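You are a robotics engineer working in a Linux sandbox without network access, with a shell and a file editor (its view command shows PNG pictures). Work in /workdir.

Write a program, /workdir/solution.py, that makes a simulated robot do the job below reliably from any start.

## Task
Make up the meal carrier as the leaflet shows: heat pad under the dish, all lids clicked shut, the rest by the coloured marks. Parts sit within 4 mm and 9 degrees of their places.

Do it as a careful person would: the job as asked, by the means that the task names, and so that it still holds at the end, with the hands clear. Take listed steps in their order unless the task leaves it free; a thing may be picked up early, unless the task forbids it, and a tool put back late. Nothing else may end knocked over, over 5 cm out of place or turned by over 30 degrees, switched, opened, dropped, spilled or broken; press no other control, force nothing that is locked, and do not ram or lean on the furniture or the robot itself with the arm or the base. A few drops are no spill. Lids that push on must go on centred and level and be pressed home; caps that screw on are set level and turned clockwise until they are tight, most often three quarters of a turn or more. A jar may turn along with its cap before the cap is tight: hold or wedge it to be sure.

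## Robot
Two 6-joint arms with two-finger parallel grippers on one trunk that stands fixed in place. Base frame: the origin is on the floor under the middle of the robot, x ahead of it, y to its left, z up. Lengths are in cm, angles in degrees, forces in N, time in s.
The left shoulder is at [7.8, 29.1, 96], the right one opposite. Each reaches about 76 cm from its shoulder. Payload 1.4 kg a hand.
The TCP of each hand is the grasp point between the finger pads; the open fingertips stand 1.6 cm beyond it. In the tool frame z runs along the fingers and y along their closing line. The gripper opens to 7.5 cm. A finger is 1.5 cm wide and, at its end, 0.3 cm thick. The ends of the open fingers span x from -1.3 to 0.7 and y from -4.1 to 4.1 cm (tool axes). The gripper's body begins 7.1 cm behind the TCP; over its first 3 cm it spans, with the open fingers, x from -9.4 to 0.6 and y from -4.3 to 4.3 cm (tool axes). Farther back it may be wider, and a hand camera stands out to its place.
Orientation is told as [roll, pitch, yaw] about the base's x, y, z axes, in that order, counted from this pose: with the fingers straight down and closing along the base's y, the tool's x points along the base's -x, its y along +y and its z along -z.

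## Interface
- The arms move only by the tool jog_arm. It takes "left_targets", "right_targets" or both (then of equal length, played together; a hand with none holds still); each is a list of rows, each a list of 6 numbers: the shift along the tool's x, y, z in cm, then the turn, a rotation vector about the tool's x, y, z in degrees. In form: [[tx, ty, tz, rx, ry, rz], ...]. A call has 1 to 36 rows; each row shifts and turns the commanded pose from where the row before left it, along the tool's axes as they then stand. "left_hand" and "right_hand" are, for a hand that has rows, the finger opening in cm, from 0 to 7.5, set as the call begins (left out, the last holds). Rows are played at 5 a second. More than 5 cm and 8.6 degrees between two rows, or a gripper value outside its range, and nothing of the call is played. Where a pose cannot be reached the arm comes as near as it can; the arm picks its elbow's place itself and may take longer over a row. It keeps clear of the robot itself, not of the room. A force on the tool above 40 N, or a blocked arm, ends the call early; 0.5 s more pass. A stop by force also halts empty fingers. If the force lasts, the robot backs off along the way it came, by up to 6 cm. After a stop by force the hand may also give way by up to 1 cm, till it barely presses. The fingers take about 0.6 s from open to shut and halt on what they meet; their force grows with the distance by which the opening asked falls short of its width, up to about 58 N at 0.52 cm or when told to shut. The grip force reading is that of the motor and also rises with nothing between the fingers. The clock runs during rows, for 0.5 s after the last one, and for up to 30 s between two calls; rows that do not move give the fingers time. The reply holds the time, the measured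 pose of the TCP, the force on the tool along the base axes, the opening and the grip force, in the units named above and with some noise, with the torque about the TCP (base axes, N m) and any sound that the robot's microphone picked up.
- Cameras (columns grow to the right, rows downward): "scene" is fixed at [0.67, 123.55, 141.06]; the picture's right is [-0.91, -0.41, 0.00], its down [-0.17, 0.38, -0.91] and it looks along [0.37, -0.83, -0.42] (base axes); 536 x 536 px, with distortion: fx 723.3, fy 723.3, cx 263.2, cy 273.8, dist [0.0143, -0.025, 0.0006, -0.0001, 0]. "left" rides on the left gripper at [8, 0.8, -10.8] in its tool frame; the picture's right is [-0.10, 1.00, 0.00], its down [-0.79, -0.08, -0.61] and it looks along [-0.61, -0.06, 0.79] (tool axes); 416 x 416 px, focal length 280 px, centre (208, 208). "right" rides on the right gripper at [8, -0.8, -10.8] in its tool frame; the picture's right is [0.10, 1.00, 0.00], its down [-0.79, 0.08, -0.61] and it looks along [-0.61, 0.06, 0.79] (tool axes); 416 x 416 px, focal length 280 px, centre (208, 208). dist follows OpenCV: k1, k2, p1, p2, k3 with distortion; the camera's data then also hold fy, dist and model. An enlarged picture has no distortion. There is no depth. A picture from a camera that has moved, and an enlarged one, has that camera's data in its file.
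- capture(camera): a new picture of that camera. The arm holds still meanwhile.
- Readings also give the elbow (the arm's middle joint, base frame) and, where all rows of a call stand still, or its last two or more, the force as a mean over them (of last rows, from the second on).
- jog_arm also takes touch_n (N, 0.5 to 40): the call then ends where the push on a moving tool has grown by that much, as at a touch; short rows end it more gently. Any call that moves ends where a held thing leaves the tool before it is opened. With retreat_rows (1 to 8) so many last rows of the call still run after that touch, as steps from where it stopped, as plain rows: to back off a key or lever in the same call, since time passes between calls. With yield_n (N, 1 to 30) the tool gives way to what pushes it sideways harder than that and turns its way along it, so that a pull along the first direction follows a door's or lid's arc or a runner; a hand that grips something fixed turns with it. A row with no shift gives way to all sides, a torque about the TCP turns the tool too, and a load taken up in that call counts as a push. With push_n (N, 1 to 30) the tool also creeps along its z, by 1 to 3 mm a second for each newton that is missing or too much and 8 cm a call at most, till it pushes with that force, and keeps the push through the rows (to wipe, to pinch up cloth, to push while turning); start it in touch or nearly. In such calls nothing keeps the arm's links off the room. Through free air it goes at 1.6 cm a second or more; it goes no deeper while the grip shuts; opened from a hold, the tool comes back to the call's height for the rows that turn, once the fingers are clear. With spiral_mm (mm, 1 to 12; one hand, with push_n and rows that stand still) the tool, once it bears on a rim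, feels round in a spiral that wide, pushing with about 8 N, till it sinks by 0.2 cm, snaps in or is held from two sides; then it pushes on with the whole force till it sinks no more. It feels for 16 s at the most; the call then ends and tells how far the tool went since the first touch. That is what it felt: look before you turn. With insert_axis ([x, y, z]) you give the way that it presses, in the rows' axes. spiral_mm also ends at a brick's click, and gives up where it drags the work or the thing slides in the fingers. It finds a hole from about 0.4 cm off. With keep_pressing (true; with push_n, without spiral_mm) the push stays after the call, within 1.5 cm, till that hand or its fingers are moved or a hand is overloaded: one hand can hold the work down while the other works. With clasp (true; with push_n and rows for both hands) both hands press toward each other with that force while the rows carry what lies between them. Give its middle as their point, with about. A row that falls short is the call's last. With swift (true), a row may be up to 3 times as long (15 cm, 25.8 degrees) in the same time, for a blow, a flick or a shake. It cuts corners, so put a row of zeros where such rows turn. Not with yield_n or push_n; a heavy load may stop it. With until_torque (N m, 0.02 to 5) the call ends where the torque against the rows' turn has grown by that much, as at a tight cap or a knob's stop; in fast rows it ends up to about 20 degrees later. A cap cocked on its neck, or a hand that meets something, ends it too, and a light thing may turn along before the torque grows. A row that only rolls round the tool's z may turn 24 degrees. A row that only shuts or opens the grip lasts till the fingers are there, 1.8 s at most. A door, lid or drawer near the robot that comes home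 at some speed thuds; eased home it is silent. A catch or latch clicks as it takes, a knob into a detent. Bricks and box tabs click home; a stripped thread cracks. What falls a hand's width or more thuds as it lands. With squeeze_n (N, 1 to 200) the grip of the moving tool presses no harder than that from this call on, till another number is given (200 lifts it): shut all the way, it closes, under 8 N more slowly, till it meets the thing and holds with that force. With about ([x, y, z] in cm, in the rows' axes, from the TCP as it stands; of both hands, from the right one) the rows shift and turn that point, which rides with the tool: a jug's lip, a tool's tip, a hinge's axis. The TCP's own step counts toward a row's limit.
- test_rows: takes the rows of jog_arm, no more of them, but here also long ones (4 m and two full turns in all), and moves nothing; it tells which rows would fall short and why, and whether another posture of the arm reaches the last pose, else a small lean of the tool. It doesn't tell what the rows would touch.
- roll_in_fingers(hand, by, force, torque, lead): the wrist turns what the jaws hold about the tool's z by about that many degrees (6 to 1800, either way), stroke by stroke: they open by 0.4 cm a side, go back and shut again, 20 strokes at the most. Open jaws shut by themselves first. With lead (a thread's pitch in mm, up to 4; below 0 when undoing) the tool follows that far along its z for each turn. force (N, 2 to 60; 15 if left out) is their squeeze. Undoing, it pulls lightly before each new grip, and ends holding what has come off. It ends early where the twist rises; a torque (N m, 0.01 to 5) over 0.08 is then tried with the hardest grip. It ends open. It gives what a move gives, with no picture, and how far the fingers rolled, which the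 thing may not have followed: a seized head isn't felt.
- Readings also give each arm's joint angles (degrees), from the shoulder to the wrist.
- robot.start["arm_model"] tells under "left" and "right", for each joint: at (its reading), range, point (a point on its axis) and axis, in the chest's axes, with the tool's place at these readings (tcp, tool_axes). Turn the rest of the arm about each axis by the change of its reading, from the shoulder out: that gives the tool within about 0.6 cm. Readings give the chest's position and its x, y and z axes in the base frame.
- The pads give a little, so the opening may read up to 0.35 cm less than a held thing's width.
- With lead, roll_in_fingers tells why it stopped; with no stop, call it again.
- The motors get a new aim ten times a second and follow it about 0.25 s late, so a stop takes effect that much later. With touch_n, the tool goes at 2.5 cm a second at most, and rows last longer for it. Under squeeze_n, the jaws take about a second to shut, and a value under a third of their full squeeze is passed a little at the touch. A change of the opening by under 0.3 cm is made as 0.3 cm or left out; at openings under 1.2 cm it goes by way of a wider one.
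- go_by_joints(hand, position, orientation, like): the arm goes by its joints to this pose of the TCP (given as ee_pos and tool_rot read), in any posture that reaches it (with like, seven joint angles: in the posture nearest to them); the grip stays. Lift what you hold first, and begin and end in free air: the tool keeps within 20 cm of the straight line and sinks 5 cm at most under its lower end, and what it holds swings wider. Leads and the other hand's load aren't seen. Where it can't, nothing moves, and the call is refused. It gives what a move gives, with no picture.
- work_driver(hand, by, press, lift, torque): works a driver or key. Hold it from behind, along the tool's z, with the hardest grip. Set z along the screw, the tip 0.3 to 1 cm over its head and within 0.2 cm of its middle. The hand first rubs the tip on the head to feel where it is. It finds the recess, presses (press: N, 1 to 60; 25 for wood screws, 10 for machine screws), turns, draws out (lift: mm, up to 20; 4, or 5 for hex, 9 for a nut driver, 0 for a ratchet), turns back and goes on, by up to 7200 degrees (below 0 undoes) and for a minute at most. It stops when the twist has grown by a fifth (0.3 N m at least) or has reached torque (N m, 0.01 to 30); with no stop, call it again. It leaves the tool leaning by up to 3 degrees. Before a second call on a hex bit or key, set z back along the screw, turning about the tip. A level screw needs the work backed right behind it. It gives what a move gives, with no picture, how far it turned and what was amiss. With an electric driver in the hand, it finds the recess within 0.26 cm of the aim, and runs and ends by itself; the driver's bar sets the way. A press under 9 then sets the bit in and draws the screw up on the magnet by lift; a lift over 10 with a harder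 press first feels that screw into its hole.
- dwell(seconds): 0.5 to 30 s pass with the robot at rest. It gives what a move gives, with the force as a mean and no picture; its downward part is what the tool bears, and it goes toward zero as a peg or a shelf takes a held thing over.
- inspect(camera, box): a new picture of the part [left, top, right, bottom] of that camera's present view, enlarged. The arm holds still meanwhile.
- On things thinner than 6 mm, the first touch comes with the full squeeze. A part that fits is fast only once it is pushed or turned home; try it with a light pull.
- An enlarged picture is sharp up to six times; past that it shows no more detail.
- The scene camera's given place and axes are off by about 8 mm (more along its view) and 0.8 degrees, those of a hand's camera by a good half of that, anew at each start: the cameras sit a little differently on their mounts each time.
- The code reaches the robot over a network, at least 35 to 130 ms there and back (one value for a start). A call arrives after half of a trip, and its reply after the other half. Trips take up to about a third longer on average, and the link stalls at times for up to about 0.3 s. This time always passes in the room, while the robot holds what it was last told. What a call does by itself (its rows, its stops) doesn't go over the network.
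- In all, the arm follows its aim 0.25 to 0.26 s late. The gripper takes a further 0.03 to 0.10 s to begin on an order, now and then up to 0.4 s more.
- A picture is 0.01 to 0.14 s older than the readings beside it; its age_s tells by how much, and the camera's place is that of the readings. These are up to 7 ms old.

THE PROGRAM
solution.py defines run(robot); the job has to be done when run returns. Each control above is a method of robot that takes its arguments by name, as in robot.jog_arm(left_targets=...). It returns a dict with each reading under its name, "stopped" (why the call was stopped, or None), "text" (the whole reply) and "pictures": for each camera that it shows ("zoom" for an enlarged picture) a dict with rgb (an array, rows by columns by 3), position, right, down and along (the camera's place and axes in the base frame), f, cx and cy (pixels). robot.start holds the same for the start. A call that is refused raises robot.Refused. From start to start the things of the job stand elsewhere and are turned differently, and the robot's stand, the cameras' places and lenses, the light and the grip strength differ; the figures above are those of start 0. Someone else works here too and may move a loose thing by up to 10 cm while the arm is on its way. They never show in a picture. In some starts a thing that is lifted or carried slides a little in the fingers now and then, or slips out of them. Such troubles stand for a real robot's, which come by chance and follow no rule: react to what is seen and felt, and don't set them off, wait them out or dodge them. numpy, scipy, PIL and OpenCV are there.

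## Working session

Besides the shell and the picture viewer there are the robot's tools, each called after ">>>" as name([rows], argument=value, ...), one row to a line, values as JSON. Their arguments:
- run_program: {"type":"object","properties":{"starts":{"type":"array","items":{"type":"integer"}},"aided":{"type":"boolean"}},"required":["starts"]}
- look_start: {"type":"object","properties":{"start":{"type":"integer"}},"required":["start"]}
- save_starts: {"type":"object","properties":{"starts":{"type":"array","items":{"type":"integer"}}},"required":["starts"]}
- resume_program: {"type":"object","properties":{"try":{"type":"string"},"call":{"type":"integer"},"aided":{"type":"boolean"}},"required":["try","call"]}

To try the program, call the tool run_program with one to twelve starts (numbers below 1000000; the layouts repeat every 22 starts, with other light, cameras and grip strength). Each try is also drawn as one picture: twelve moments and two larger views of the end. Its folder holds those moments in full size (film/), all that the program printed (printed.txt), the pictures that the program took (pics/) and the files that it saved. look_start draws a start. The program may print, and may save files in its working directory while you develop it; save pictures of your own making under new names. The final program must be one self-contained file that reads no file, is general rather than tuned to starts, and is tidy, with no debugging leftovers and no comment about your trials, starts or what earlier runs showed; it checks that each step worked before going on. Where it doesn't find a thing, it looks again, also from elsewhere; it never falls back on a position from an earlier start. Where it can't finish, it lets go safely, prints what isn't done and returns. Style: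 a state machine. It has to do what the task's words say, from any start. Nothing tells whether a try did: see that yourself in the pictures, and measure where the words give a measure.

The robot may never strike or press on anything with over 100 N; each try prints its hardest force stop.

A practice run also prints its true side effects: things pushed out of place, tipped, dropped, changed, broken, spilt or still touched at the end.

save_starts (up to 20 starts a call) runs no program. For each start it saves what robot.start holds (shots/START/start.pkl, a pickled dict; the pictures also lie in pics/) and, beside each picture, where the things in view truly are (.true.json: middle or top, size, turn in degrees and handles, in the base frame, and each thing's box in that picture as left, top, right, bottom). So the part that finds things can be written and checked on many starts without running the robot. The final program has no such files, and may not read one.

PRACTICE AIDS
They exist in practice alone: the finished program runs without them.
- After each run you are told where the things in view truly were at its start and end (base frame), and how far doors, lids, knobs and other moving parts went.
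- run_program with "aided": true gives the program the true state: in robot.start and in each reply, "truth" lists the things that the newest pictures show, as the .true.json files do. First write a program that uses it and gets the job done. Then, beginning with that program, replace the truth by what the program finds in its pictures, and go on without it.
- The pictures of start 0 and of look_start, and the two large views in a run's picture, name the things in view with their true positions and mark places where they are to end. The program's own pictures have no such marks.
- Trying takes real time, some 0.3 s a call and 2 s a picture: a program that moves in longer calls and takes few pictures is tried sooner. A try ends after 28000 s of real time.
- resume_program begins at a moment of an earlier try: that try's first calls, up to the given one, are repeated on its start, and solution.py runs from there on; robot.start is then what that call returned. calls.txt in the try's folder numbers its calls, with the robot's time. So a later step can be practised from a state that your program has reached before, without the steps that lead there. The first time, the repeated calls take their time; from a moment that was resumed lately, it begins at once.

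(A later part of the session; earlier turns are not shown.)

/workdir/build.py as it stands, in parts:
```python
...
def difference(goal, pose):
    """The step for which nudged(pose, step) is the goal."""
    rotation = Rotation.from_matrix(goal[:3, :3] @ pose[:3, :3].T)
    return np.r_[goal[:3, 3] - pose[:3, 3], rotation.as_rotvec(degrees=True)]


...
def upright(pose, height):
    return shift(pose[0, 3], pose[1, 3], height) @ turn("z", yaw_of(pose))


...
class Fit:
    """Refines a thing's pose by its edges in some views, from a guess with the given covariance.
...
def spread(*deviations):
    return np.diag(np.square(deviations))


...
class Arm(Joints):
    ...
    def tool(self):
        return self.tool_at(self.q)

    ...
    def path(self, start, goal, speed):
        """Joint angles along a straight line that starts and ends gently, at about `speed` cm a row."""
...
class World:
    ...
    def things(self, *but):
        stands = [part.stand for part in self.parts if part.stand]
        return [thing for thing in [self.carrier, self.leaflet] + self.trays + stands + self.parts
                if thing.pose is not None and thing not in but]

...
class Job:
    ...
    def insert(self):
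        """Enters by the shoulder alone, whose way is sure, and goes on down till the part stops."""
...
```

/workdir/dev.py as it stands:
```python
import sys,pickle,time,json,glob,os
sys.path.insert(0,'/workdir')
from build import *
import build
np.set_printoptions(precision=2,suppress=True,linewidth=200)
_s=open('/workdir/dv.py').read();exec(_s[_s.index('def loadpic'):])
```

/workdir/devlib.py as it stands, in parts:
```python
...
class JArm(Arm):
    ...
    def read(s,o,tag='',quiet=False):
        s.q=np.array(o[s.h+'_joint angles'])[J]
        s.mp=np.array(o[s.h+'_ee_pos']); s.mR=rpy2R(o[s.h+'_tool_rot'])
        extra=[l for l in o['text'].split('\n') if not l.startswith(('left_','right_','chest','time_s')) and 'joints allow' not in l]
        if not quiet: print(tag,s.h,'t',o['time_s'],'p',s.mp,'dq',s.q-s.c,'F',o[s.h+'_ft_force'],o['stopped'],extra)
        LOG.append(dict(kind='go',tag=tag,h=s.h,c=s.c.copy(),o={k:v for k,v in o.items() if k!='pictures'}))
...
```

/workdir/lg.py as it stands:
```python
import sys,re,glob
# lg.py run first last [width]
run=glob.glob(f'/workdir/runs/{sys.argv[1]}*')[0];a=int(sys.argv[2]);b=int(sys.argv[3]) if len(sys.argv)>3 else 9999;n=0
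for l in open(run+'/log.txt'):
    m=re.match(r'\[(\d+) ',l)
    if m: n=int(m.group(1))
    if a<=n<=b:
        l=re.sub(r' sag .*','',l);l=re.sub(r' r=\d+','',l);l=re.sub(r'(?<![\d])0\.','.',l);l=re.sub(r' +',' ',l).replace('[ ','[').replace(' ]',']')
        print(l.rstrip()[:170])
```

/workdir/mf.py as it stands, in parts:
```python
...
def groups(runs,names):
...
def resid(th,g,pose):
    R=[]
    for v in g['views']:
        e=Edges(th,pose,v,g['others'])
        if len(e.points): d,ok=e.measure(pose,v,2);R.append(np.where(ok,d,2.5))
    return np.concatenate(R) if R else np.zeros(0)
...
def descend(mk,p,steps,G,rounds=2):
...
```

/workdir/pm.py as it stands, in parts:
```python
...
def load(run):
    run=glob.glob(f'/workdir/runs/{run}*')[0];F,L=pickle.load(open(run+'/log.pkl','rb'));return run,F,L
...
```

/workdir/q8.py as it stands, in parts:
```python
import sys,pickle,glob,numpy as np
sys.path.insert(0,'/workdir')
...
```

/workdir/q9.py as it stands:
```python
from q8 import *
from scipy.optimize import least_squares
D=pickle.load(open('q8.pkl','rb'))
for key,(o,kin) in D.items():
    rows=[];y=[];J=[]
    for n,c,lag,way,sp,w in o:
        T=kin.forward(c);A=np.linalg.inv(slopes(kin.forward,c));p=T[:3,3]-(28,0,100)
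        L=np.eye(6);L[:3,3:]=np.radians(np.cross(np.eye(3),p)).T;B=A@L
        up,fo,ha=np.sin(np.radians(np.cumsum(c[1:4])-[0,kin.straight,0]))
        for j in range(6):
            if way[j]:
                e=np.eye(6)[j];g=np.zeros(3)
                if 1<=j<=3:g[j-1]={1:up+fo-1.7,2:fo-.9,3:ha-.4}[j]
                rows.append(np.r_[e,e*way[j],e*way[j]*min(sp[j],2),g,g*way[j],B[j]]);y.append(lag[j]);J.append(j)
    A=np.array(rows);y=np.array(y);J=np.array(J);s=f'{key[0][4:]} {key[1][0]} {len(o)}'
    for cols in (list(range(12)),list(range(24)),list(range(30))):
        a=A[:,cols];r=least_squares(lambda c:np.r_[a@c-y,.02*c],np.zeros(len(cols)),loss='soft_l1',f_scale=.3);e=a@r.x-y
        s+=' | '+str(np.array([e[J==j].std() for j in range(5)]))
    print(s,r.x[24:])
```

```bash
cd /workdir && sed -e 's/R=np.array(kw\[h+._targets.\])/R=np.array(kw[h+"_targets"]).round(int(os.environ["R"]))/' -e 's/^import sys/import os,sys/' -i q8.py && for r in 3 2; do R=$r python3 q8.py; echo round $r; R=$r python3 q9.py; done; grep -m3 jog_arm runs/026_start14/calls.txt
```

```text
round 3
start22 l 100 | [0.24 0.68 0.45 0.37 0.17] | [0.23 0.66 0.43 0.36 0.17] | [0.18 0.51 0.42 0.34 0.15] [ 0.09 -0.11 -0.02  0.25 -0.08  0.1 ]
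start22 r 66 | [0.13 0.41 0.83 0.45 0.12] | [0.13 0.4  0.82 0.44 0.11] | [0.13 0.37 0.58 0.48 0.11] [-0.01 -0.   -0.21  0.09  0.12  0.03]
start4 l 117 | [0.12 0.4  0.47 0.43 0.12] | [0.09 0.3  0.46 0.42 0.12] | [0.08 0.29 0.46 0.4  0.11] [ 0.01  0.08 -0.23  0.11 -0.05  0.13]
start4 r 86 | [0.13 0.39 0.56 0.45 0.14] | [0.1  0.3  0.52 0.44 0.14] | [0.1  0.27 0.51 0.44 0.16] [ 0.04  0.07  0.04 -0.11  0.09 -0.01]
start5 l 112 | [0.12 0.4  0.54 0.44 0.21] | [0.12 0.33 0.55 0.42 0.21] | [0.11 0.26 0.37 0.35 0.2 ] [-0.1  -0.11  0.21 -0.12 -0.23  0.1 ]
start5 r 93 | [0.11 0.32 0.49 0.33 0.1 ] | [0.08 0.29 0.49 0.33 0.08] | [0.08 0.29 0.48 0.33 0.09] [ 0.   -0.02  0.03  0.04  0.07 -0.04]
start6 l 94 | [0.15 0.56 0.59 0.58 0.22] | [0.08 0.45 0.58 0.57 0.22] | [0.11 0.42 0.5  0.53 0.22] [ 0.1   0.1   0.2   0.1  -0.08 -0.03]
start6 r 116 | [0.15 0.34 0.46 0.32 0.11] | [0.15 0.29 0.47 0.32 0.11] | [0.15 0.26 0.41 0.32 0.12] [ 0.08 -0.04 -0.16  0.06  0.14  0.03]
start7 l 99 | [0.18 0.54 0.7  0.44 0.15] | [0.16 0.44 0.69 0.44 0.14] | [0.16 0.34 0.53 0.42 0.14] [ 0.03  0.02  0.33  0.01 -0.06  0.04]
start7 r 97 | [0.08 0.3  0.45 0.32 0.15] | [0.07 0.22 0.44 0.31 0.15] | [0.07 0.23 0.43 0.3  0.13] [-0.03 -0.07  0.1  -0.07 -0.14  0.04]
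start8 l 80 | [0.19 0.49 0.55 0.49 0.12] | [0.17 0.34 0.53 0.49 0.11] | [0.17 0.33 0.49 0.44 0.12] [-0.06 -0.03  0.04 -0.09  0.26  0.12]
start8 r 124 | [0.17 0.44 0.65 0.44 0.17] | [0.15 0.36 0.62 0.41 0.17] | [0.17 0.41 0.58 0.37 0.18] [ 0.02  0.2   0.03 -0.03  0.12 -0.08]
round 2
start22 l 100 | [0.21 0.54 0.42 0.4  0.13] | [0.2  0.48 0.42 0.37 0.13] | [0.18 0.49 0.41 0.37 0.12] [-0.01  0.02  0.09 -0.1  -0.2  -0.03]
start22 r 66 | [0.12 0.42 0.58 0.51 0.1 ] | [0.11 0.43 0.58 0.5  0.09] | [0.12 0.41 0.53 0.5  0.09] [ 0.04 -0.01 -0.13 -0.01  0.02  0.05]
start4 l 117 | [0.12 0.43 0.47 0.43 0.12] | [0.1  0.31 0.48 0.41 0.11] | [0.08 0.3  0.45 0.4  0.1 ] [-0.03  0.07  0.08  0.02 -0.06  0.01]
start4 r 86 | [0.15 0.34 0.43 0.34 0.14] | [0.11 0.27 0.4  0.33 0.13] | [0.12 0.25 0.38 0.33 0.14] [-0.2   0.2   0.03 -0.09  0.08  0.37]
start5 l 112 | [0.13 0.37 0.44 0.41 0.23] | [0.13 0.31 0.43 0.38 0.22] | [0.11 0.26 0.36 0.35 0.2 ] [-0.08 -0.02  0.13 -0.21 -0.27  0.07]
start5 r 93 | [0.08 0.29 0.38 0.31 0.11] | [0.07 0.24 0.37 0.3  0.09] | [0.07 0.23 0.37 0.3  0.09] [ 0.05  0.   -0.06  0.01  0.02 -0.  ]
start6 l 94 | [0.09 0.45 0.38 0.43 0.22] | [0.06 0.34 0.37 0.41 0.22] | [0.06 0.33 0.37 0.41 0.22] [-0.03 -0.    0.19 -0.08 -0.17 -0.  ]
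start6 r 116 | [0.05 0.27 0.43 0.31 0.1 ] | [0.04 0.21 0.43 0.3  0.1 ] | [0.04 0.2  0.4  0.3  0.09] [ 0.03 -0.04 -0.09 -0.05 -0.04  0.05]
start7 l 99 | [0.14 0.4  0.44 0.35 0.13] | [0.11 0.31 0.44 0.35 0.12] | [0.13 0.27 0.31 0.29 0.12] [-0.1  -0.02 -0.12  0.03 -0.12  0.05]
start7 r 97 | [0.1  0.29 0.35 0.31 0.13] | [0.1  0.2  0.34 0.3  0.13] | [0.1  0.2  0.34 0.29 0.11] [ 0.01 -0.02  0.04  0.01 -0.11  0.06]
start8 l 80 | [0.15 0.45 0.51 0.41 0.11] | [0.15 0.32 0.49 0.41 0.11] | [0.12 0.31 0.44 0.37 0.11] [-0.05 -0.03 -0.15  0.02  0.07  0.12]
start8 r 124 | [0.13 0.31 0.44 0.36 0.13] | [0.13 0.24 0.42 0.35 0.13] | [0.12 0.25 0.37 0.34 0.12] [ 0.02  0.12 -0.05  0.02  0.13 -0.05]
1 2.5 s jog_arm
3 5.5 s jog_arm
5 9.3 s jog_arm
```

```bash
cd /workdir && sed -e 's/\.round(int(os.environ\["R"\]))/;R=np.c_[R[:,:3].round(int(os.environ["R"][0])),R[:,3:].round(int(os.environ["R"][1]))]/' -i q8.py && cat >> q9.py <<'E'
E
sed -i 's/    print(s,r.x\[24:\])/    S.append([float(x) for x in s.replace("["," ").replace("]"," ").replace("|"," ").split()[3:]]+[np.linalg.norm(r.x[24:27]),np.linalg.norm(r.x[27:])])/; s/^D=pickle/S=[];D=pickle/' q9.py; echo 'np.set_printoptions(precision=3);print(np.mean(S,0))' >> q9.py; for r in 55 25 22 21 52 51; do R=$r python3 q8.py; echo -n "round $r "; R=$r python3 q9.py; done
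```

```text
round 55 [0.138 0.443 0.567 0.426 0.149 0.133 0.366 0.556 0.417 0.143 0.126 0.332 0.483 0.395 0.143 0.186 0.161]
round 25 [0.113 0.402 0.47  0.407 0.148 0.102 0.33  0.458 0.397 0.143 0.104 0.3   0.403 0.378 0.142 0.124 0.169]
round 22 [0.122 0.38  0.439 0.381 0.138 0.109 0.305 0.431 0.367 0.132 0.104 0.292 0.394 0.354 0.126 0.136 0.16 ]
round 21 [0.575 1.003 1.646 1.125 0.657 0.496 0.913 1.591 1.067 0.621 0.388 0.833 1.339 1.006 0.632 0.523 1.081]
round 52 [0.132 0.412 0.526 0.411 0.137 0.119 0.336 0.515 0.394 0.132 0.116 0.318 0.464 0.383 0.128 0.159 0.15 ]
round 51 [0.585 1.001 1.639 1.109 0.662 0.503 0.911 1.586 1.055 0.628 0.441 0.903 1.345 1.025 0.713 0.479 0.993]
```

```bash
cd /workdir && for r in runs/025*; do echo $r $(grep -c . $r/log.txt) $(tail -1 $r/log.txt); grep -E "\] (lost|find|put_back|let_go|back_out|tamp|recover)" $r/log.txt | sed 's/ r=[0-9]*//' | tr '\n' ';'; echo; done; python3 - <<'E'
import glob,re
for r in sorted(glob.glob('/workdir/runs/025*')):
    st=''
    for l in open(r+'/log.txt'):
        if l.startswith('['): st=l.strip()
        m=re.match(r'\s+fit@(\d+) ([a-z ]+) (\d+)/(\d+) d \[(.*?)\]',l)
        if m and m.group(2)!='carrier':
            d=[float(x) for x in m.group(5).split()]
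            if (max(map(abs,d[:3]))>.6 or max(map(abs,d[3:5]))>5) : print(r[-7:],st,l.strip()[:100])
E
```

```text
runs/025_start22 329 END 551 1031.1 1105 tries 11511221100000000000 not done 12
[155 t=299] back_out dish lid;[189 t=357] back_out dish lid;[371 t=682] back_out soup pot;[478 t=873] lost snap lid;[478 t=873] find snap lid;
runs/025_start4 465 END 664 1225.5 1351 tries 11311211111111211111 not done 0
[425 t=811] back_out straw;
runs/025_start5 483 END 653 1225.1 1336 tries 11111211111111311111 not done 0
[180 t=362] back_out custard pot;[386 t=760] back_out straw;[488 t=941] back_out roll;
runs/025_start6 471 END 644 1222.6 1334 tries 11111221121111111111 not done 0
[108 t=221] back_out dish;[388 t=748] back_out snap lid;
runs/025_start7 437 END 613 1198.2 1285 tries 11111221111111111111 not done 0

runs/025_start8 465 END 627 1178.1 1304 tries 11112221111111111111 not done 0
[155 t=306] lost custard pot;[155 t=306] find custard pot;[314 t=605] back_out snap lid;[330 t=630] back_out snap lid;[417 t=805] back_out straw;
start22 [476 t=873 r=970] check snap lid fit@477 snap lid 73/167 d [ 1.06  0.08  0.19  0.08 -0.38  0.38] at [ 9.91 -2.78  2.24] lean 0.6
start22 [476 t=873 r=970] check snap lid fit@477 snap lid 80/189 d [ 0.85  0.47  0.07 -1.6   1.97 -0.1 ] at [10.57 -2.32  2.29] lean 4.1
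_start4 [124 t=240 r=270] approach dish lid fit@126 dish lid 155/172 d [ 0.7   1.11 -0.03  0.1  -0.3  -1.95] at [ 2.99 29.17 -3.21] lean 0.4
_start4 [503 t=943 r=1021] lift roll fit@505 roll 43/64 d [ 0.94 -0.08 -1.09  0.31  2.8  -0.6 ] at [10.31 40.09 -2.96] lean 4.3
_start4 [506 t=954 r=1035] aim roll fit@507 roll 53/121 d [-0.82 -0.18  0.83 -1.33 -2.85 -3.18] at [-1.82 -0.94  2.54] lean 2.6
_start4 [506 t=954 r=1035] aim roll fit@507 roll 59/121 d [-0.78 -0.19  0.81 -1.27 -3.09 -3.94] at [-1.79 -0.95  2.52] lean 2.8
_start4 [515 t=968 r=1057] check roll fit@516 roll 70/128 d [-0.44  0.04  0.39 -0.66  6.1   0.54] at [-1.38 -0.61 -1.08] lean 6.6
_start4 [524 t=981 r=1070] lift roll fit@526 roll 50/59 d [ 1.03 -0.05 -0.93  0.92 -9.46 -1.61] at [-0.38 -0.48  0.43] lean 9.0
_start4 [543 t=1014 r=1105] lift peg fit@547 peg 20/27 d [ 0.7   0.02 -0.46 -0.41 -7.89 -0.23] at [ 13.72 -36.38   0.69] lean 8.0
_start4 [548 t=1026 r=1119] aim peg fit@549 peg 33/55 d [-0.49 -0.36  0.36 -4.2   6.29  0.14] at [ -5.26 -14.99   2.32] lean 7.4
_start5 [312 t=619 r=630] approach snap lid fit@314 snap lid 80/120 d [ 0.65 -0.34  0.31 -0.31 -0.24 -0.94] at [-10.07 -33.36  -2.89] lean 0.4
_start5 [361 t=714 r=741] approach straw fit@363 straw 165/208 d [ 0.79  0.05 -0.03 -0.41 -0.12 -0.96] at [ 13.96 -41.97  -3.09] lean 0.2
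_start5 [457 t=888 r=940] lift roll fit@459 roll 44/62 d [ 0.97 -0.19 -0.58 -0.15 -7.82 -2.88] at [10.56 40.   -2.11] lean 6.8
_start5 [460 t=899 r=953] aim roll fit@461 roll 56/115 d [-0.72 -0.03  0.57  1.3   6.61  0.63] at [-1.96 -0.43  2.38] lean 6.4
_start5 [478 t=925 r=987] lift roll fit@480 roll 45/65 d [ 0.95 -0.14 -0.94 -0.85 -9.86 -0.85] at [-0.6  -0.38 -0.  ] lean 9.1
_start5 [481 t=930 r=995] aim roll fit@482 roll 57/120 d [-0.56 -0.07  0.81  2.39  8.74 -0.39] at [-1.56 -0.67  2.44] lean 9.2
_start5 [497 t=956 r=1028] check roll fit@498 roll 85/141 d [-0.31  0.17  0.08  0.06  7.22  1.02] at [-1.49 -0.47 -1.06] lean 8.3
_start5 [506 t=968 r=1040] lift roll fit@508 roll 48/64 d [ 1.03 -0.1  -0.94  0.16 -8.82 -0.51] at [-0.57 -0.55  0.13] lean 8.5
_start5 [509 t=973 r=1048] aim roll fit@510 roll 66/128 d [-0.61 -0.06  0.78  2.07  8.39 -1.18] at [-1.38 -0.85  2.5 ] lean 8.4
_start5 [532 t=1014 r=1089] lift peg fit@536 peg 18/23 d [ 0.73  0.28 -0.24  2.67 -4.81 -0.42] at [ 14.82 -36.24   1.32] lean 6.5
_start6 [506 t=968 r=1044] lift roll fit@508 roll 41/60 d [ 0.95 -0.06 -0.6   0.23 -3.38 -1.24] at [10.58 40.19 -2.25] lean 2.5
_start6 [509 t=978 r=1058] aim roll fit@510 roll 62/126 d [-0.72 -0.1   0.47  0.66  3.26 -0.92] at [-1.82 -1.1   2.44] lean 3.6
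_start6 [524 t=1006 r=1087] lift peg fit@528 peg 18/25 d [ 0.88  0.07 -0.23  1.02 -7.56 -0.57] at [ 14.29 -36.14   0.97] lean 8.0
_start6 [529 t=1018 r=1100] aim peg fit@530 peg 31/53 d [-0.38 -0.31  0.24 -4.54  5.89  0.19] at [ -5.54 -14.94   1.56] lean 8.1
_start7 [82 t=174 r=195] lift heat pad fit@84 heat pad 76/81 d [ 0.06  0.34 -0.72  0.34  0.54 -1.78] at [11.04 28.37 -2.41] lean 1.3
_start7 [124 t=246 r=258] approach dish lid fit@126 dish lid 146/177 d [ 0.    0.65 -0.09  0.05 -0.05 -2.42] at [ 2.29 28.74 -3.28] lean 0.1
_start7 [391 t=782 r=807] approach straw fit@393 straw 150/214 d [ 0.7   0.52 -0.03 -0.14 -0.1  -0.33] at [ 13.93 -41.52  -3.11] lean 0.2
_start7 [471 t=933 r=986] lift roll fit@473 roll 46/61 d [ 1.05 -0.16 -0.53  0.06 -7.09 -3.52] at [10.56 39.84 -2.12] lean 6.1
_start7 [474 t=944 r=999] aim roll fit@475 roll 71/127 d [-0.79 -0.03  0.47  1.2   7.04  1.81] at [-1.76 -1.16  2.46] lean 7.0
_start7 [493 t=981 r=1039] lift peg fit@497 peg 19/22 d [ 0.61  0.44 -0.29  5.09 -7.52 -0.28] at [ 14.22 -35.37   0.43] lean 8.8
_start7 [498 t=993 r=1055] aim peg fit@499 peg 28/49 d [-0.51 -0.37  0.38 -4.53  6.42  0.06] at [ -5.34 -15.26   2.24] lean 8.0
_start8 [72 t=154 r=189] lift heat pad fit@74 heat pad 80/80 d [ 0.09  0.62 -0.05  0.05  0.19 -0.51] at [11.09 28.31 -1.75] lean 1.6
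_start8 [102 t=208 r=234] aim dish fit@103 dish 192/272 d [ 0.11  0.05 -0.72  0.61 -2.34  0.12] at [-1.09 10.69  0.87] lean 2.5
_start8 [488 t=926 r=1013] lift roll fit@490 roll 44/64 d [ 1.06 -0.11 -0.71 -0.04 -4.87 -0.65] at [10.59 40.21 -2.18] lean 3.9
_start8 [491 t=937 r=1027] aim roll fit@492 roll 63/135 d [-0.84 -0.29  0.17  1.21  6.79 -1.3 ] at [-1.76 -1.29  2.02] lean 7.0
_start8 [501 t=952 r=1047] check roll fit@502 roll 74/129 d [-0.19  0.3  -0.01 -0.57  5.4   1.53] at [-1.2  -0.43 -1.39] lean 6.0
_start8 [579 t=1090 r=1211] aim spoon fit@580 spoon 113/122 d [-0.05 -0.14 -0.07 -5.68  1.35 -0.47] at [-9.83 -8.64  1.6 ] lean 5.4
```

```bash
cd /workdir && python3 lg.py 025_start8 150 200 | head -40; python3 lg.py 025_start22 126 160
```

```text
[151 t=302] check cup
 fit@152 cup 133/164 d [.07 .06 -.01 .02 -.18 .15] at [8.87 -12.44 -2.61] lean .2
== custard pot try 1 right cost .80 tilt 40 twist 0 lean 0 depth 2.2
[153 t=302] approach custard pot
 fit@155 custard pot 16/122 d [.17 -.02 -.01 -. .02 -.96] at [-2.25 -24.78 -3.2] lean .2
[155 t=306] lost custard pot
[155 t=306] find custard pot
 fit@157 carrier 402/409 d [.15 -.24 -.06 -.13 . -.29]
== custard pot try 2 right cost 1.05 tilt 40 twist 0 lean 0 depth 2.2
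[161 t=315] approach custard pot
 fit@163 custard pot 51/86 d [-.03 -.03 .01 .08 -.05 -4.21] at [.97 -28.38 -3.3] lean .3
[163 t=320] grasp custard pot
 settle 2 calls [.12 .02 -.14] -> [-.05 .01 . -.32 .32 .19]
[168 t=329] lift custard pot
 fit@170 custard pot 48/57 d [.19 .28 -.03 -.14 .32 -.16] at [.9 -28.24 -1.09] lean .7
[170 t=331] carry custard pot
[171 t=338] aim custard pot
 fit@172 custard pot 105/155 d [-.18 -.09 .04 .6 .37 -.19] at [8.19 -3.19 1.56] lean 1.0
 settle 1 calls [.61 .29 -1.56] -> [-.01 .02 -.44 -.15 -.11 .08]
[174 t=340] insert custard pot
 creep from [-.09 -.02 .8] to [-.01 .01 -.11] z -1.16 F [-5. -4. -2.]
 creep from [-.01 .01 1.34] to [.02 .04 .27] z -2.23 F [2. 2. -1.]
[178 t=348] release custard pot
 rise 4.10 -> [-.1 -.02 3.49] F [3. 1. -2.] w 5.89
[180 t=352] check custard pot
 fit@181 custard pot 95/158 d [-.1 -. -.08 -.18 -.37 -.03] at [8.7 -2.9 -2.28] lean .4
 fit@181 custard pot 102/158 d [-.1 -.07 -.05 -.46 -1.13 -.52] at [8.73 -2.93 -2.27] lean .9
== pea pot try 1 right cost .12 tilt 20 twist 0 lean 0 depth .0
[182 t=352] approach pea pot
 fit@184 pea pot 98/125 d [-.12 -.09 .04 -.03 .14 3.3] at [-2.53 -41.41 -3.17] lean .2
[184 t=361] grasp pea pot
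 settle 0 calls [-.15 -.01 -.16] -> [-.09 -.02 -.16 -.01 .63 -.01]
[187 t=367] lift pea pot
 fit@189 pea pot 67/83 d [.11 -.04 -.11 -.6 .33 .09] at [-2.71 -41.4 -.79] lean 1.0
[189 t=369] carry pea pot
[190 t=375] aim pea pot
 fit@191 pea pot 117/154 d [-.03 .03 .01 .53 .12 -.3] at [-3.98 -8.4 1.8] lean .5
 settle 1 calls [.18 .2 -1.8] -> [-.13 .07 -.51 -.18 .01 .04]
[193 t=378] insert pea pot
[196 t=383] release pea pot
[128 t=262] release dish lid
 rise 3.23 -> [-.04 . 2.92] F [2. -1. -.] w 2.15
[130 t=265] check dish lid
 fit@131 dish lid 179/357 d [.06 -.18 .26 1.27 -.48 -.12] at [-.96 10.09 2.76] lean 1.4
 fit@131 dish lid 259/357 d [-.12 -.13 -.02 1.28 -.25 -.3] at [-.95 10.16 2.85] lean 2.8
== dish lid try 2 left cost 1.81 tilt 20 twist 0 lean 0 depth .7
[132 t=265] approach dish lid
 fit@134 dish lid 124/166 d [-. . -. .12 .02 .] at [-.95 10.16 2.85] lean 2.9
[134 t=268] grasp dish lid
 settle 0 calls [-.13 -.03 -.07] -> [-.11 -.03 -.07 .02 .28 .09]
[137 t=273] lift dish lid
 fit@139 dish lid 93/116 d [-.04 .03 .01 .23 1.21 -.25] at [-1.06 10.28 4.99] lean 3.4
[139 t=276] carry dish lid
[140 t=278] aim dish lid
 fit@141 dish lid 177/244 d [-.02 .07 -.01 -.26 -1.38 .23] at [-1.06 10.24 4.93] lean 1.3
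 fit@141 dish 120/135 d [.1 .07 . -.04 -.08 -.34] at [-.92 10.35 -1.37] lean .1
 settle 9 calls [.13 .1 -1.75] -> [-.04 .01 -.44 .58 -.04 -.01]
[151 t=292] insert dish lid
 creep from [.51 -.08 .8] to [.52 -.1 .81] z 3.16 F [-2. . 1.]
[155 t=299] back_out dish lid
 rise 1.22 -> [.03 -. 1.12] F [9. -2. 1.] w 1.33
[156 t=301] carry dish lid
[157 t=304] aim dish lid
 fit@158 dish lid 171/246 d [.01 .01 -. .25 -.35 .15] at [-1.06 10.36 4.89] lean .3
 fit@158 dish 119/133 d [.01 -. -. -. -.01 .02] at [-.91 10.34 -1.38] lean .1
 settle 1 calls [.06 -.09 -1.72] -> [-.02 .01 -.42 .04 .17 .11]
[160 t=306] insert dish lid
 creep from [.14 -.04 .8] to [.15 -.04 .67] z 3.00 F [12. -3. 4.]
```

```bash
cd /workdir && cat > q11.py <<'E'
import sys,pickle,glob,numpy as np
sys.path.insert(0,'/workdir')
import harness
from build import *
np.set_printoptions(precision=2,suppress=True,linewidth=220)
R=[]
for run in sorted(sum((glob.glob(f'runs/{a}*') for a in sys.argv[1:]),[])):
    F,L=pickle.load(open(run+'/log.pkl','rb'));T={n:rep['text'] for n,k,kw,rep in L}
    import re
    for m in re.finditer(r'\[(\d+) t=\d+ r=\d+\] press (.*)',open(run+'/log.txt').read()):
        c=int(m.group(1));job,name=pickle.load(open(f'{run}/ck{c}.pkl','rb'))
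        d=difference(job.arm.tool@job.held,job.goal);k=[i for i in(0,1,2,3) if 'snap' in T.get(c+i,'')]
        R.append(f'{m.group(2):9s} {run[-7:]} {c} {job.arm.hand[0]} {d} snap {k}')
print('\n'.join(sorted(R)))
E
python3 q11.py 025
```

```text
cup lid   _start4 327 r [ 0.17 -0.02  0.05 -0.31  0.19 -1.29] snap [1]
cup lid   _start5 280 r [0.2  0.06 0.11 0.06 0.18 1.51] snap [1]
cup lid   _start6 310 r [ 0.24  0.09  0.09 -0.01 -0.31 -0.24] snap [1]
cup lid   _start7 303 r [ 0.28  0.06  0.17  0.29 -0.16  0.15] snap [2]
cup lid   _start8 290 r [ 0.2   0.05  0.13 -0.05  0.12 -0.04] snap [1]
cup lid   start22 433 r [ 0.36  0.05  0.11  0.05 -0.57 -0.03] snap [1]
dish lid  _start4 149 l [ 0.04 -0.06  0.3   0.51  0.32 -0.02] snap []
dish lid  _start4 176 l [ 0.13 -0.    0.09 -0.13  0.15  0.02] snap [2]
dish lid  _start5 134 l [ 0.13 -0.03  0.09  0.16  0.01  0.18] snap [2]
dish lid  _start6 144 l [-0.    0.04  0.15  0.15  0.38  0.25] snap [2]
dish lid  _start7 143 l [-0.11 -0.01  0.46  0.57  0.49  0.02] snap [1]
dish lid  _start8 127 l [ 0.1  -0.06  0.15  0.26  0.32  0.06] snap [1]
dish lid  start22 125 l [ 0.15 -0.07  0.43  0.91 -0.14 -0.05] snap []
dish lid  start22 164 l [ 0.15 -0.04  0.5   0.04  0.13 -0.05] snap []
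dish lid  start22 200 l [ 0.18 -0.02  0.52 -0.18  0.3   0.13] snap []
dish lid  start22 224 l [0.04 0.05 0.39 0.09 0.49 0.32] snap []
dish lid  start22 251 l [-0.07 -0.03  0.1   0.63  0.62 -0.05] snap [1]
snap lid  _start4 352 l [ 0.11 -0.05  0.07 -0.04 -0.07 -0.13] snap [1]
snap lid  _start4 371 l [ 0.03  0.04  0.13  0.06  0.68 -0.  ] snap [1]
snap lid  _start4 391 l [ 0.01 -0.04  0.13  0.19  0.45  0.28] snap [1]
snap lid  _start5 306 r [ 0.21  0.19  0.18  0.11  0.15 -0.02] snap [1]
snap lid  _start5 331 l [ 0.16 -0.05  0.1  -0.11 -0.08  0.23] snap [1]
snap lid  _start5 355 l [ 0.19 -0.1   0.06  0.14  0.54  0.26] snap [1]
snap lid  _start6 343 r [-0.02 -0.    0.16 -0.27  0.25 -0.58] snap [1]
snap lid  _start6 406 l [ 0.09 -0.03  0.08 -0.17  0.16 -2.52] snap [1]
snap lid  _start6 429 l [ 0.17 -0.05  0.04  0.04 -0.17  1.06] snap [1]
snap lid  _start7 331 r [ 0.01  0.02  0.12 -0.41  0.62 -0.53] snap [1]
snap lid  _start7 359 l [ 0.15 -0.08  0.1  -0.26 -0.59  0.91] snap [1]
snap lid  _start7 385 l [ 0.19 -0.07  0.03  0.05 -0.08 -0.38] snap [1]
snap lid  _start8 341 r [ 0.31  0.23  0.12  0.17 -0.26  0.22] snap [1]
snap lid  _start8 364 l [ 0.17 -0.    0.11 -0.02  0.14  0.03] snap [2]
snap lid  _start8 386 l [ 0.18 -0.12  0.04  0.08  0.16  0.12] snap [2]
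snap lid  start22 471 r [ 0.64  0.19  0.31 -0.54  1.72 -1.5 ] snap []
```

```bash
cd /workdir && for r in 025_start22 025_start4 025_start5 025_start6 025_start7 025_start8; do echo $r; grep -E "fit@[0-9]+ dish( lid)? |\] (press|check|aim) dish" runs/$r/log.txt | awk '/\] /&&/^\[/{st=$4" "$5" "$6;next} st~/aim dish lid|check/{print st,$0}' | sed -E 's/d \[[^]]*\]//; s/ +/ /g' ; done | awk '{ if ($0 ~ /^025/ || $0 ~ /check/ || $0 ~ /fit@[0-9]+ dish [0-9]/) print }' | cut -c1-100
```

```text
025_start22
check dish fit@102 dish 255/290 at [-1.01 10.24 -1.39] lean 0.2
check dish fit@105 dish lid 146/172 at [ 2.5 29.25 -3.17] lean 0.3
check dish fit@111 dish lid 106/120 at [ 2.23 29.17 -1.01] lean 0.6
aim dish lid fit@114 dish 100/109 at [-1.02 10.27 -1.37] lean 0.0
check dish lid fit@131 dish lid 179/357 at [-0.96 10.09 2.76] lean 1.4
check dish lid fit@131 dish lid 259/357 at [-0.95 10.16 2.85] lean 2.8
check dish lid fit@134 dish lid 124/166 at [-0.95 10.16 2.85] lean 2.9
check dish lid fit@139 dish lid 93/116 at [-1.06 10.28 4.99] lean 3.4
aim dish lid fit@141 dish 120/135 at [-0.92 10.35 -1.37] lean 0.1
aim dish lid fit@158 dish 119/133 at [-0.91 10.34 -1.38] lean 0.1
check dish lid fit@170 dish lid 170/343 at [-0.87 10.03 2.72] lean 1.8
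check dish lid fit@170 dish lid 242/349 at [-0.88 10.1 2.81] lean 3.2
check dish lid fit@173 dish lid 126/165 at [-0.89 10.04 2.8 ] lean 3.3
check dish lid fit@179 dish lid 96/118 at [-1.03 10.1 5.35] lean 3.6
aim dish lid fit@181 dish 93/105 at [-0.89 10.35 -1.38] lean 0.1
aim dish lid fit@192 dish 96/108 at [-0.86 10.36 -1.38] lean 0.1
check dish lid fit@206 dish lid 177/347 at [-0.82 10.27 2.78] lean 1.5
check dish lid fit@206 dish lid 248/343 at [-0.83 10.24 2.87] lean 2.5
check dish lid fit@209 dish lid 127/171 at [-0.84 10.25 2.85] lean 2.7
check dish lid fit@214 dish lid 101/123 at [-0.97 10.32 4.93] lean 3.2
aim dish lid fit@216 dish 116/131 at [-0.83 10.43 -1.38] lean 0.1
check dish lid fit@230 dish lid 192/345 at [-0.8 10.4 2.77] lean 1.5
check dish lid fit@230 dish lid 261/345 at [-0.8 10.33 2.85] lean 2.8
check dish lid fit@233 dish lid 130/170 at [-0.8 10.34 2.85] lean 2.9
check dish lid fit@238 dish lid 93/113 at [-1.21 10.3 5.09] lean 3.1
aim dish lid fit@240 dish 119/131 at [-0.83 10.45 -1.37] lean 0.1
check dish lid fit@255 dish lid 246/355 at [-0.95 10.38 2.47] lean 0.6
check dish lid fit@255 dish lid 243/354 at [-0.95 10.39 2.47] lean 0.6
025_start4
check dish fit@123 dish 255/294 at [-0.86 10.22 -1.37] lean 0.1
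check dish fit@126 dish lid 155/172 at [ 2.99 29.17 -3.21] lean 0.4
check dish fit@128 dish lid 159/177 at [ 3.06 29.06 -3.23] lean 0.5
check dish fit@136 dish lid 99/117 at [ 2.67 28.86 -1. ] lean 0.3
aim dish lid fit@139 dish 107/119 at [-0.84 10.17 -1.38] lean 0.0
check dish lid fit@155 dish lid 214/364 at [-0.85 10.09 2.82] lean 1.7
check dish lid fit@155 dish lid 272/365 at [-0.86 10.11 2.85] lean 2.7
check dish lid fit@158 dish lid 130/176 at [-0.85 10.09 2.85] lean 2.8
check dish lid fit@163 dish lid 100/116 at [-0.88 10.08 5.55] lean 3.3
aim dish lid fit@165 dish 102/113 at [-0.88 10.22 -1.39] lean 0.1
check dish lid fit@181 dish lid 278/367 at [-0.84 10.26 2.47] lean 0.5
025_start5
check dish fit@112 dish 249/294 at [-0.9 10.25 -1.38] lean 0.2
check dish fit@115 dish lid 157/172 at [ 2.23 28.19 -3.25] lean 0.3
check dish fit@120 dish lid 109/122 at [ 2.19 27.97 -1.19] lean 0.9
aim dish lid fit@123 dish 90/101 at [-0.89 10.24 -1.4 ] lean 0.2
check dish lid fit@139 dish lid 259/357 at [-0.86 10.12 2.44] lean 0.5
check dish lid fit@139 dish lid 256/357 at [-0.86 10.12 2.44] lean 0.6
025_start6
check dish fit@128 dish 247/284 at [-0.96 10.26 -1.39] lean 0.2
check dish fit@131 dish lid 148/174 at [ 1.99 28.11 -3.21] lean 0.3
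check dish fit@136 dish lid 98/119 at [ 1.97 28.06 -0.98] lean 0.9
aim dish lid fit@139 dish 132/152 at [-0.97 10.28 -1.4 ] lean 0.2
check dish lid fit@149 dish lid 257/364 at [-0.99 10.37 2.48] lean 0.4
check dish lid fit@149 dish lid 257/364 at [-1. 10.37 2.48] lean 0.4
025_start7
check dish fit@123 dish 242/290 at [-0.91 10.27 -1.38] lean 0.3
check dish fit@126 dish lid 146/177 at [ 2.29 28.74 -3.28] lean 0.1
check dish fit@131 dish lid 113/120 at [ 1.97 28.66 -1.07] lean 0.6
aim dish lid fit@134 dish 97/106 at [-0.89 10.25 -1.41] lean 0.2
check dish lid fit@147 dish lid 270/370 at [-0.96 10.16 2.45] lean 0.4
check dish lid fit@147 dish lid 269/370 at [-0.97 10.16 2.45] lean 0.5
025_start8
check dish fit@112 dish 182/271 at [-1.03 10.4 -1.41] lean 0.4
check dish fit@112 dish 184/272 at [-1.04 10.41 -1.4 ] lean 0.5
check dish fit@115 dish lid 152/180 at [ 2.38 28.18 -3.25] lean 0.4
check dish fit@120 dish lid 110/121 at [ 2.39 28.16 -1.14] lean 0.9
aim dish lid fit@123 dish 87/93 at [-1.14 10.45 -1.41] lean 0.4
check dish lid fit@131 dish lid 270/361 at [-1.1 10.34 2.44] lean 0.5
check dish lid fit@131 dish lid 270/362 at [-1.1 10.34 2.44] lean 0.8
```

```bash
cd /workdir && python3 lg.py 025_start5 448 470; S=390 C=4 python3 pm.py 025_start5 453:roll 459:roll 461:roll 462:roll 498:roll 499:roll 536:peg 538:peg 2>&1 | tail -3
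```

```text
[448 t=869] check butter
 fit@449 butter 148/160 d [.03 .05 .04 .13 .03 .17] at [1.83 -8.15 -.76] lean .1
== roll try 1 left cost 1.85 tilt 25 twist 0 lean 0 depth 1.2
[451 t=875] approach roll
 fit@453 roll 67/89 d [-.1 .14 .01 .02 .1 .62] at [9.84 40.41 -3.25] lean .1
[453 t=880] grasp roll
 settle 1 calls [-.14 -.16 -.23] -> [-.09 .06 -.21 .32 .42 .3]
[457 t=888] lift roll
 fit@459 roll 44/62 d [.97 -.19 -.58 -.15 -7.82 -2.88] at [10.56 40. -2.11] lean 6.8
[459 t=890] carry roll
[460 t=899] aim roll
 fit@461 roll 56/115 d [-.72 -.03 .57 1.3 6.61 .63] at [-1.96 -.43 2.38] lean 6.4
 settle 5 calls [.96 -.27 -2.38] -> [-.02 . -.61 .39 .54 -.02]
[467 t=907] insert roll
 creep from [-.14 .05 .8] to [-.07 -. -.11] z -1.31 F [1. . -1.]
[469 t=911] release roll
 rise 4.40 -> [-.27 .09 4.18] F [1. -. -1.] w 5.85
```

View /workdir/pics/m.png

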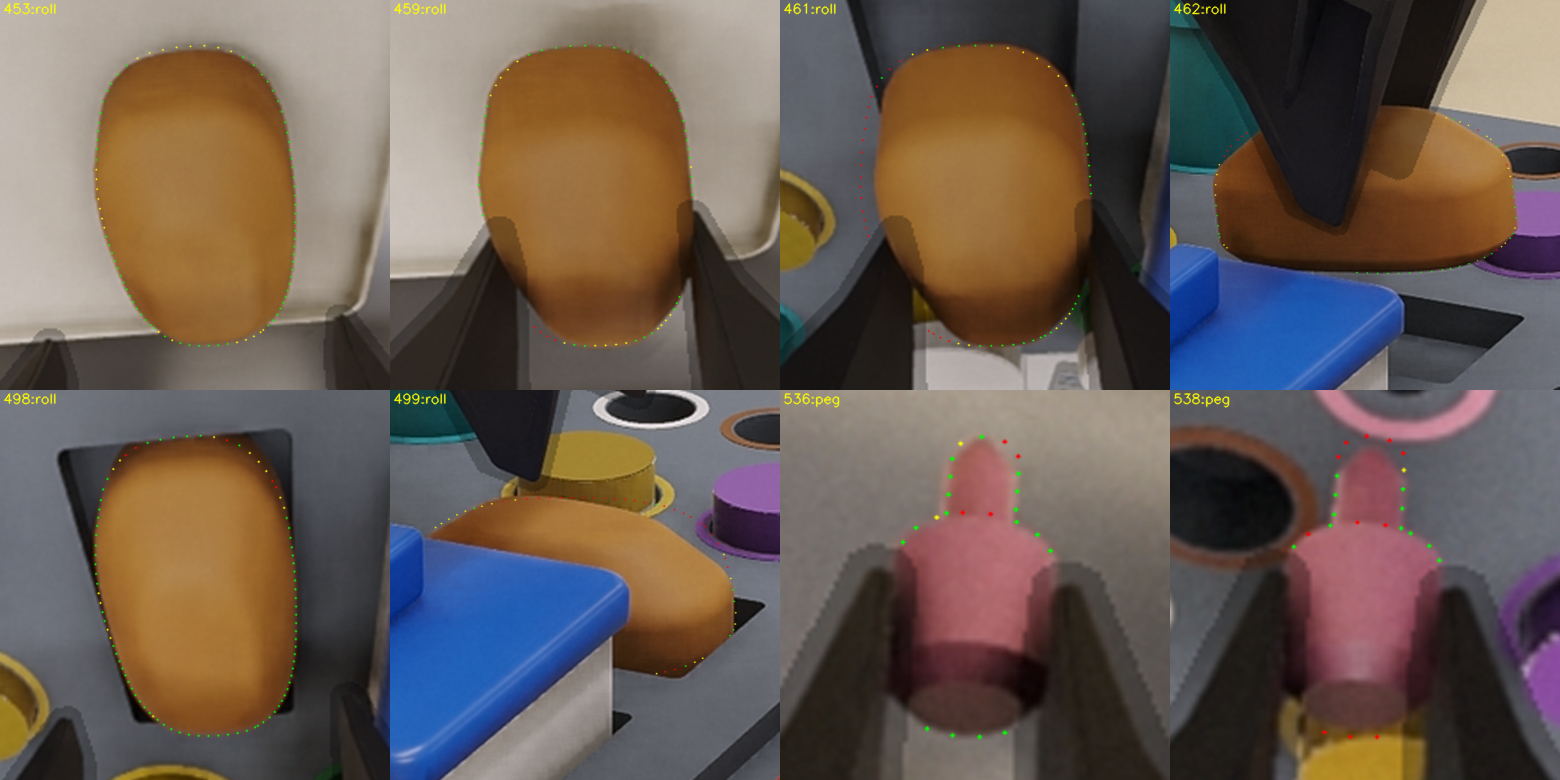

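```bash
cd /workdir && cat mf.py; sed -n 1,60p dev.py
```

```text
# model fitting on logged views
from dev import *
import pm,time
from scipy.optimize import minimize
def groups(runs,names):
    T=pm.things();G=[]
    for r in runs:
        run,F,L=pm.load(r);seen=set();kind={n:k for n,k,_,_ in L}
        last={}
        for f in F:
            if f['name'] in names: last[(f['name'],f['call'])]=f
        for (n,c),f in last.items():
            if kind[c]=='inspect': continue
            fs=[f]+([last[n,c+1]] if (n,c+1) in last and kind[c+1]=='inspect' else [])
            G.append(dict(run=r,call=c,name=n,views=[pm.view(run,x) for x in fs],pose=f['pose'],guess=f['guess'],others=pm.others(f,T),old=(f['hits'],f['count'])))
    return G
def resid(th,g,pose):
    R=[]
    for v in g['views']:
        e=Edges(th,pose,v,g['others'])
        if len(e.points): d,ok=e.measure(pose,v,2);R.append(np.where(ok,d,2.5))
    return np.concatenate(R) if R else np.zeros(0)
def score(mk,G,cov=spread(.3,.3,.3,3,3,3)):
    s=[]
    for g in G:
        th=mk(g['name']);f=Fit(th,g['pose'],cov,g['views'],g['others'],(2,2));r=resid(th,g,f.pose);s.append(np.mean(1/(1+(r/.6)**2)))
    return np.mean(s)
def descend(mk,p,steps,G,rounds=2):
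    best=score(lambda n:mk(n,**p),G);print('start',round(best,3))
    for k in range(rounds):
        for key,st in steps.items():
            for sg in (1,-1):
                moved=False
                while True:
                    q=dict(p);q[key]=round(p[key]+sg*st/(1+k),3);s=score(lambda n:mk(n,**q),G)
                    if s>best+5e-4: best,p,moved=s,q,True
                    else: break
                if moved: break
        print(round(best,3),p,flush=True)
    return p
import sys,pickle,time,json,glob,os
sys.path.insert(0,'/workdir')
from build import *
import build
np.set_printoptions(precision=2,suppress=True,linewidth=200)
_s=open('/workdir/dv.py').read();exec(_s[_s.index('def loadpic'):])
```

```bash
cd /workdir && python3 - <<'E'
import json,glob
for t in json.load(open(glob.glob('shots/3/*scene*.true.json')[0] if glob.glob('shots/3/*scene*.true.json') else glob.glob('shots/3/pics/*scene*.true.json')[0])):
    print(t)
E
cat > m5.py <<'E'
from mf import *
import mf
G=groups(['025_start4','025_start5','025_start7','025_start8'],['roll'])
for g in G:
    z=g['pose'][2,3];two=len(g['views'])>1
    st=[l for l in open(glob.glob(f"runs/{g['run']}*")[0]+'/log.txt') if l.startswith('[') and int(l[1:].split()[0])<g['call']][-1].split()[3]
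    g['st']=st
    if st in('approach','check'): g['pose']=upright(g['pose'],-3.2 if g['pose'][1,3]>20 else -1.2);g['cov']=spread(.3,.3,.03,.3,.3,2)
    elif st=='lift': g['pose']=g['guess'];g['cov']=spread(.15,.15,.15,1.5,1.5,2)
    else: g['cov']=spread(.3,.3,.3,3,3,3)
print([(g['st'][:2],g['call']) for g in G])
def mk(n,a,b,p,s0,z0,z1,s1,h,e,top):
    t=pm.things()['roll'];so=t.solids[0]
    ang=np.radians(np.arange(0,360,9));x,y=(np.sign(w)*np.abs(w)**p for w in(np.cos(ang),np.sin(ang)))
    prof=[(0,s0),(z0,1)]+[(z1+(h-z1)*(1-u**e),s1*u) for u in(1,.85,.7,.55,.4,.25,.1)]
    so.corners=np.vstack([np.c_[a*s*x,b*s*y,np.full(40,z)] for z,s in prof]);return t
def score(mk,G,show=False):
    s=[];th=mk('roll')
    for g in G:
        f=Fit(th,g['pose'],g['cov'],g['views'],g['others'],(5,3,2));r=resid(th,g,f.pose);s.append(np.mean(1/(1+(r/1.)**2)))
        if show: print(g['st'],g['call'],f.hits,f.count,difference(f.pose,g['pose']))
    return np.mean(s)
mf.score=score
p=dict(a=4.25,b=2.5,p=.76,s0=.88,z0=.45,z1=2.2,s1=.96,h=4.0,e=2.5,top=0)
p=descend(mk,p,dict(z1=.2,s1=.02,e=.3,h=.1,p=.05,s0=.04,z0=.15,a=.05,b=.05),G,3)
score(lambda n:mk(n,**p),G,True)
E
time python3 m5.py
```

```text
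time_s
things
[('ap', 498), ('li', 505), ('ai', 507), ('ch', 516), ('ap', 519), ('li', 526), ('ai', 528), ('ch', 535), ('ap', 453), ('li', 459), ('ai', 461), ('ch', 472), ('ap', 475), ('li', 480), ('ai', 482), ('ai', 491), ('ch', 498), ('ap', 501), ('li', 508), ('ai', 510), ('ch', 522), ('ap', 468), ('li', 473), ('ai', 475), ('ch', 484), ('ap', 482), ('li', 490), ('ai', 492), ('ch', 502)]
start 0.512
0.65 {'a': 4.25, 'b': 2.5, 'p': 0.76, 's0': 0.84, 'z0': 0.6, 'z1': 2.6, 's1': 0.96, 'h': 4.2, 'e': 2.5, 'top': 0}
0.676 {'a': 4.25, 'b': 2.5, 'p': 0.735, 's0': 0.82, 'z0': 0.6, 'z1': 2.6, 's1': 0.97, 'h': 4.25, 'e': 2.5, 'top': 0}
0.692 {'a': 4.25, 'b': 2.5, 'p': 0.735, 's0': 0.82, 'z0': 0.65, 'z1': 2.533, 's1': 0.977, 'h': 4.25, 'e': 2.5, 'top': 0}
approach 498 87 94 [ 0.04 -0.01  0.01  0.01 -0.17 -0.32]
lift 505 31 66 [ 0.01 -0.05 -0.11 -0.33 -0.81 -0.15]
aim 507 73 119 [-0.1   0.02  0.08 -1.45 -0.34  3.1 ]
check 516 92 116 [ 0.14  0.09 -0.06  0.01  0.01  2.38]
approach 519 77 82 [ 0.1  -0.   -0.   -0.03  0.01 -0.64]
lift 526 33 62 [ 0.1  -0.2  -0.03  0.73 -0.36 -1.13]
aim 528 50 99 [ 0.15 -0.07 -0.   -1.03 -2.54 -1.24]
check 535 94 122 [ 0.19 -0.06 -0.05  0.04  0.01 -0.62]
approach 453 90 93 [ 0.07 -0.01  0.02  0.   -0.07 -0.56]
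lift 459 28 64 [ 0.05 -0.22 -0.04 -1.14 -0.34  0.13]
aim 461 70 114 [-0.03 -0.03  0.02 -2.77  0.02  1.92]
check 472 99 119 [ 0.11 -0.04 -0.07 -0.02 -0.05 -1.23]
approach 475 79 83 [ 0.08 -0.01 -0.01 -0.01  0.   -0.66]
lift 480 27 63 [ 0.07 -0.23 -0.03 -0.3  -0.46 -0.18]
aim 482 69 119 [0.01 0.12 0.06 4.86 0.76 0.05]
aim 491 71 113 [ 0.04 -0.02  0.07 -1.6  -1.52  0.29]
check 498 92 116 [ 0.2  -0.01 -0.05 -0.04 -0.08 -1.14]
approach 501 78 81 [ 0.15 -0.01 -0.02  0.02  0.05 -0.93]
lift 508 28 64 [ 0.1  -0.18 -0.03  0.71  0.49 -0.68]
aim 510 72 127 [ 0.03  0.1   0.09  3.95  0.08 -0.01]
check 522 100 124 [ 0.18 -0.01 -0.05 -0.05 -0.08 -0.33]
approach 468 90 93 [ 0.03 -0.01 -0.04 -0.03  0.12 -0.66]
lift 473 30 61 [ 0.08 -0.19 -0.02 -0.79 -0.3   0.72]
aim 475 69 127 [-0.02  0.14  0.08  4.99 -0.16  1.48]
check 484 100 122 [ 0.2   0.02 -0.06 -0.03  0.03 -0.07]
approach 482 91 95 [ 0.02 -0.01 -0.04  0.01 -0.   -0.23]
lift 490 32 64 [ 0.02  0.17 -0.03  0.74 -0.99 -2.12]
aim 492 58 140 [-0.03  0.38  0.06  9.53  0.37 -0.74]
check 502 92 119 [ 0.03  0.02 -0.13  0.01  0.16 -0.44]
real	0m40.845s
user	0m40.712s
sys	0m0.316s
```

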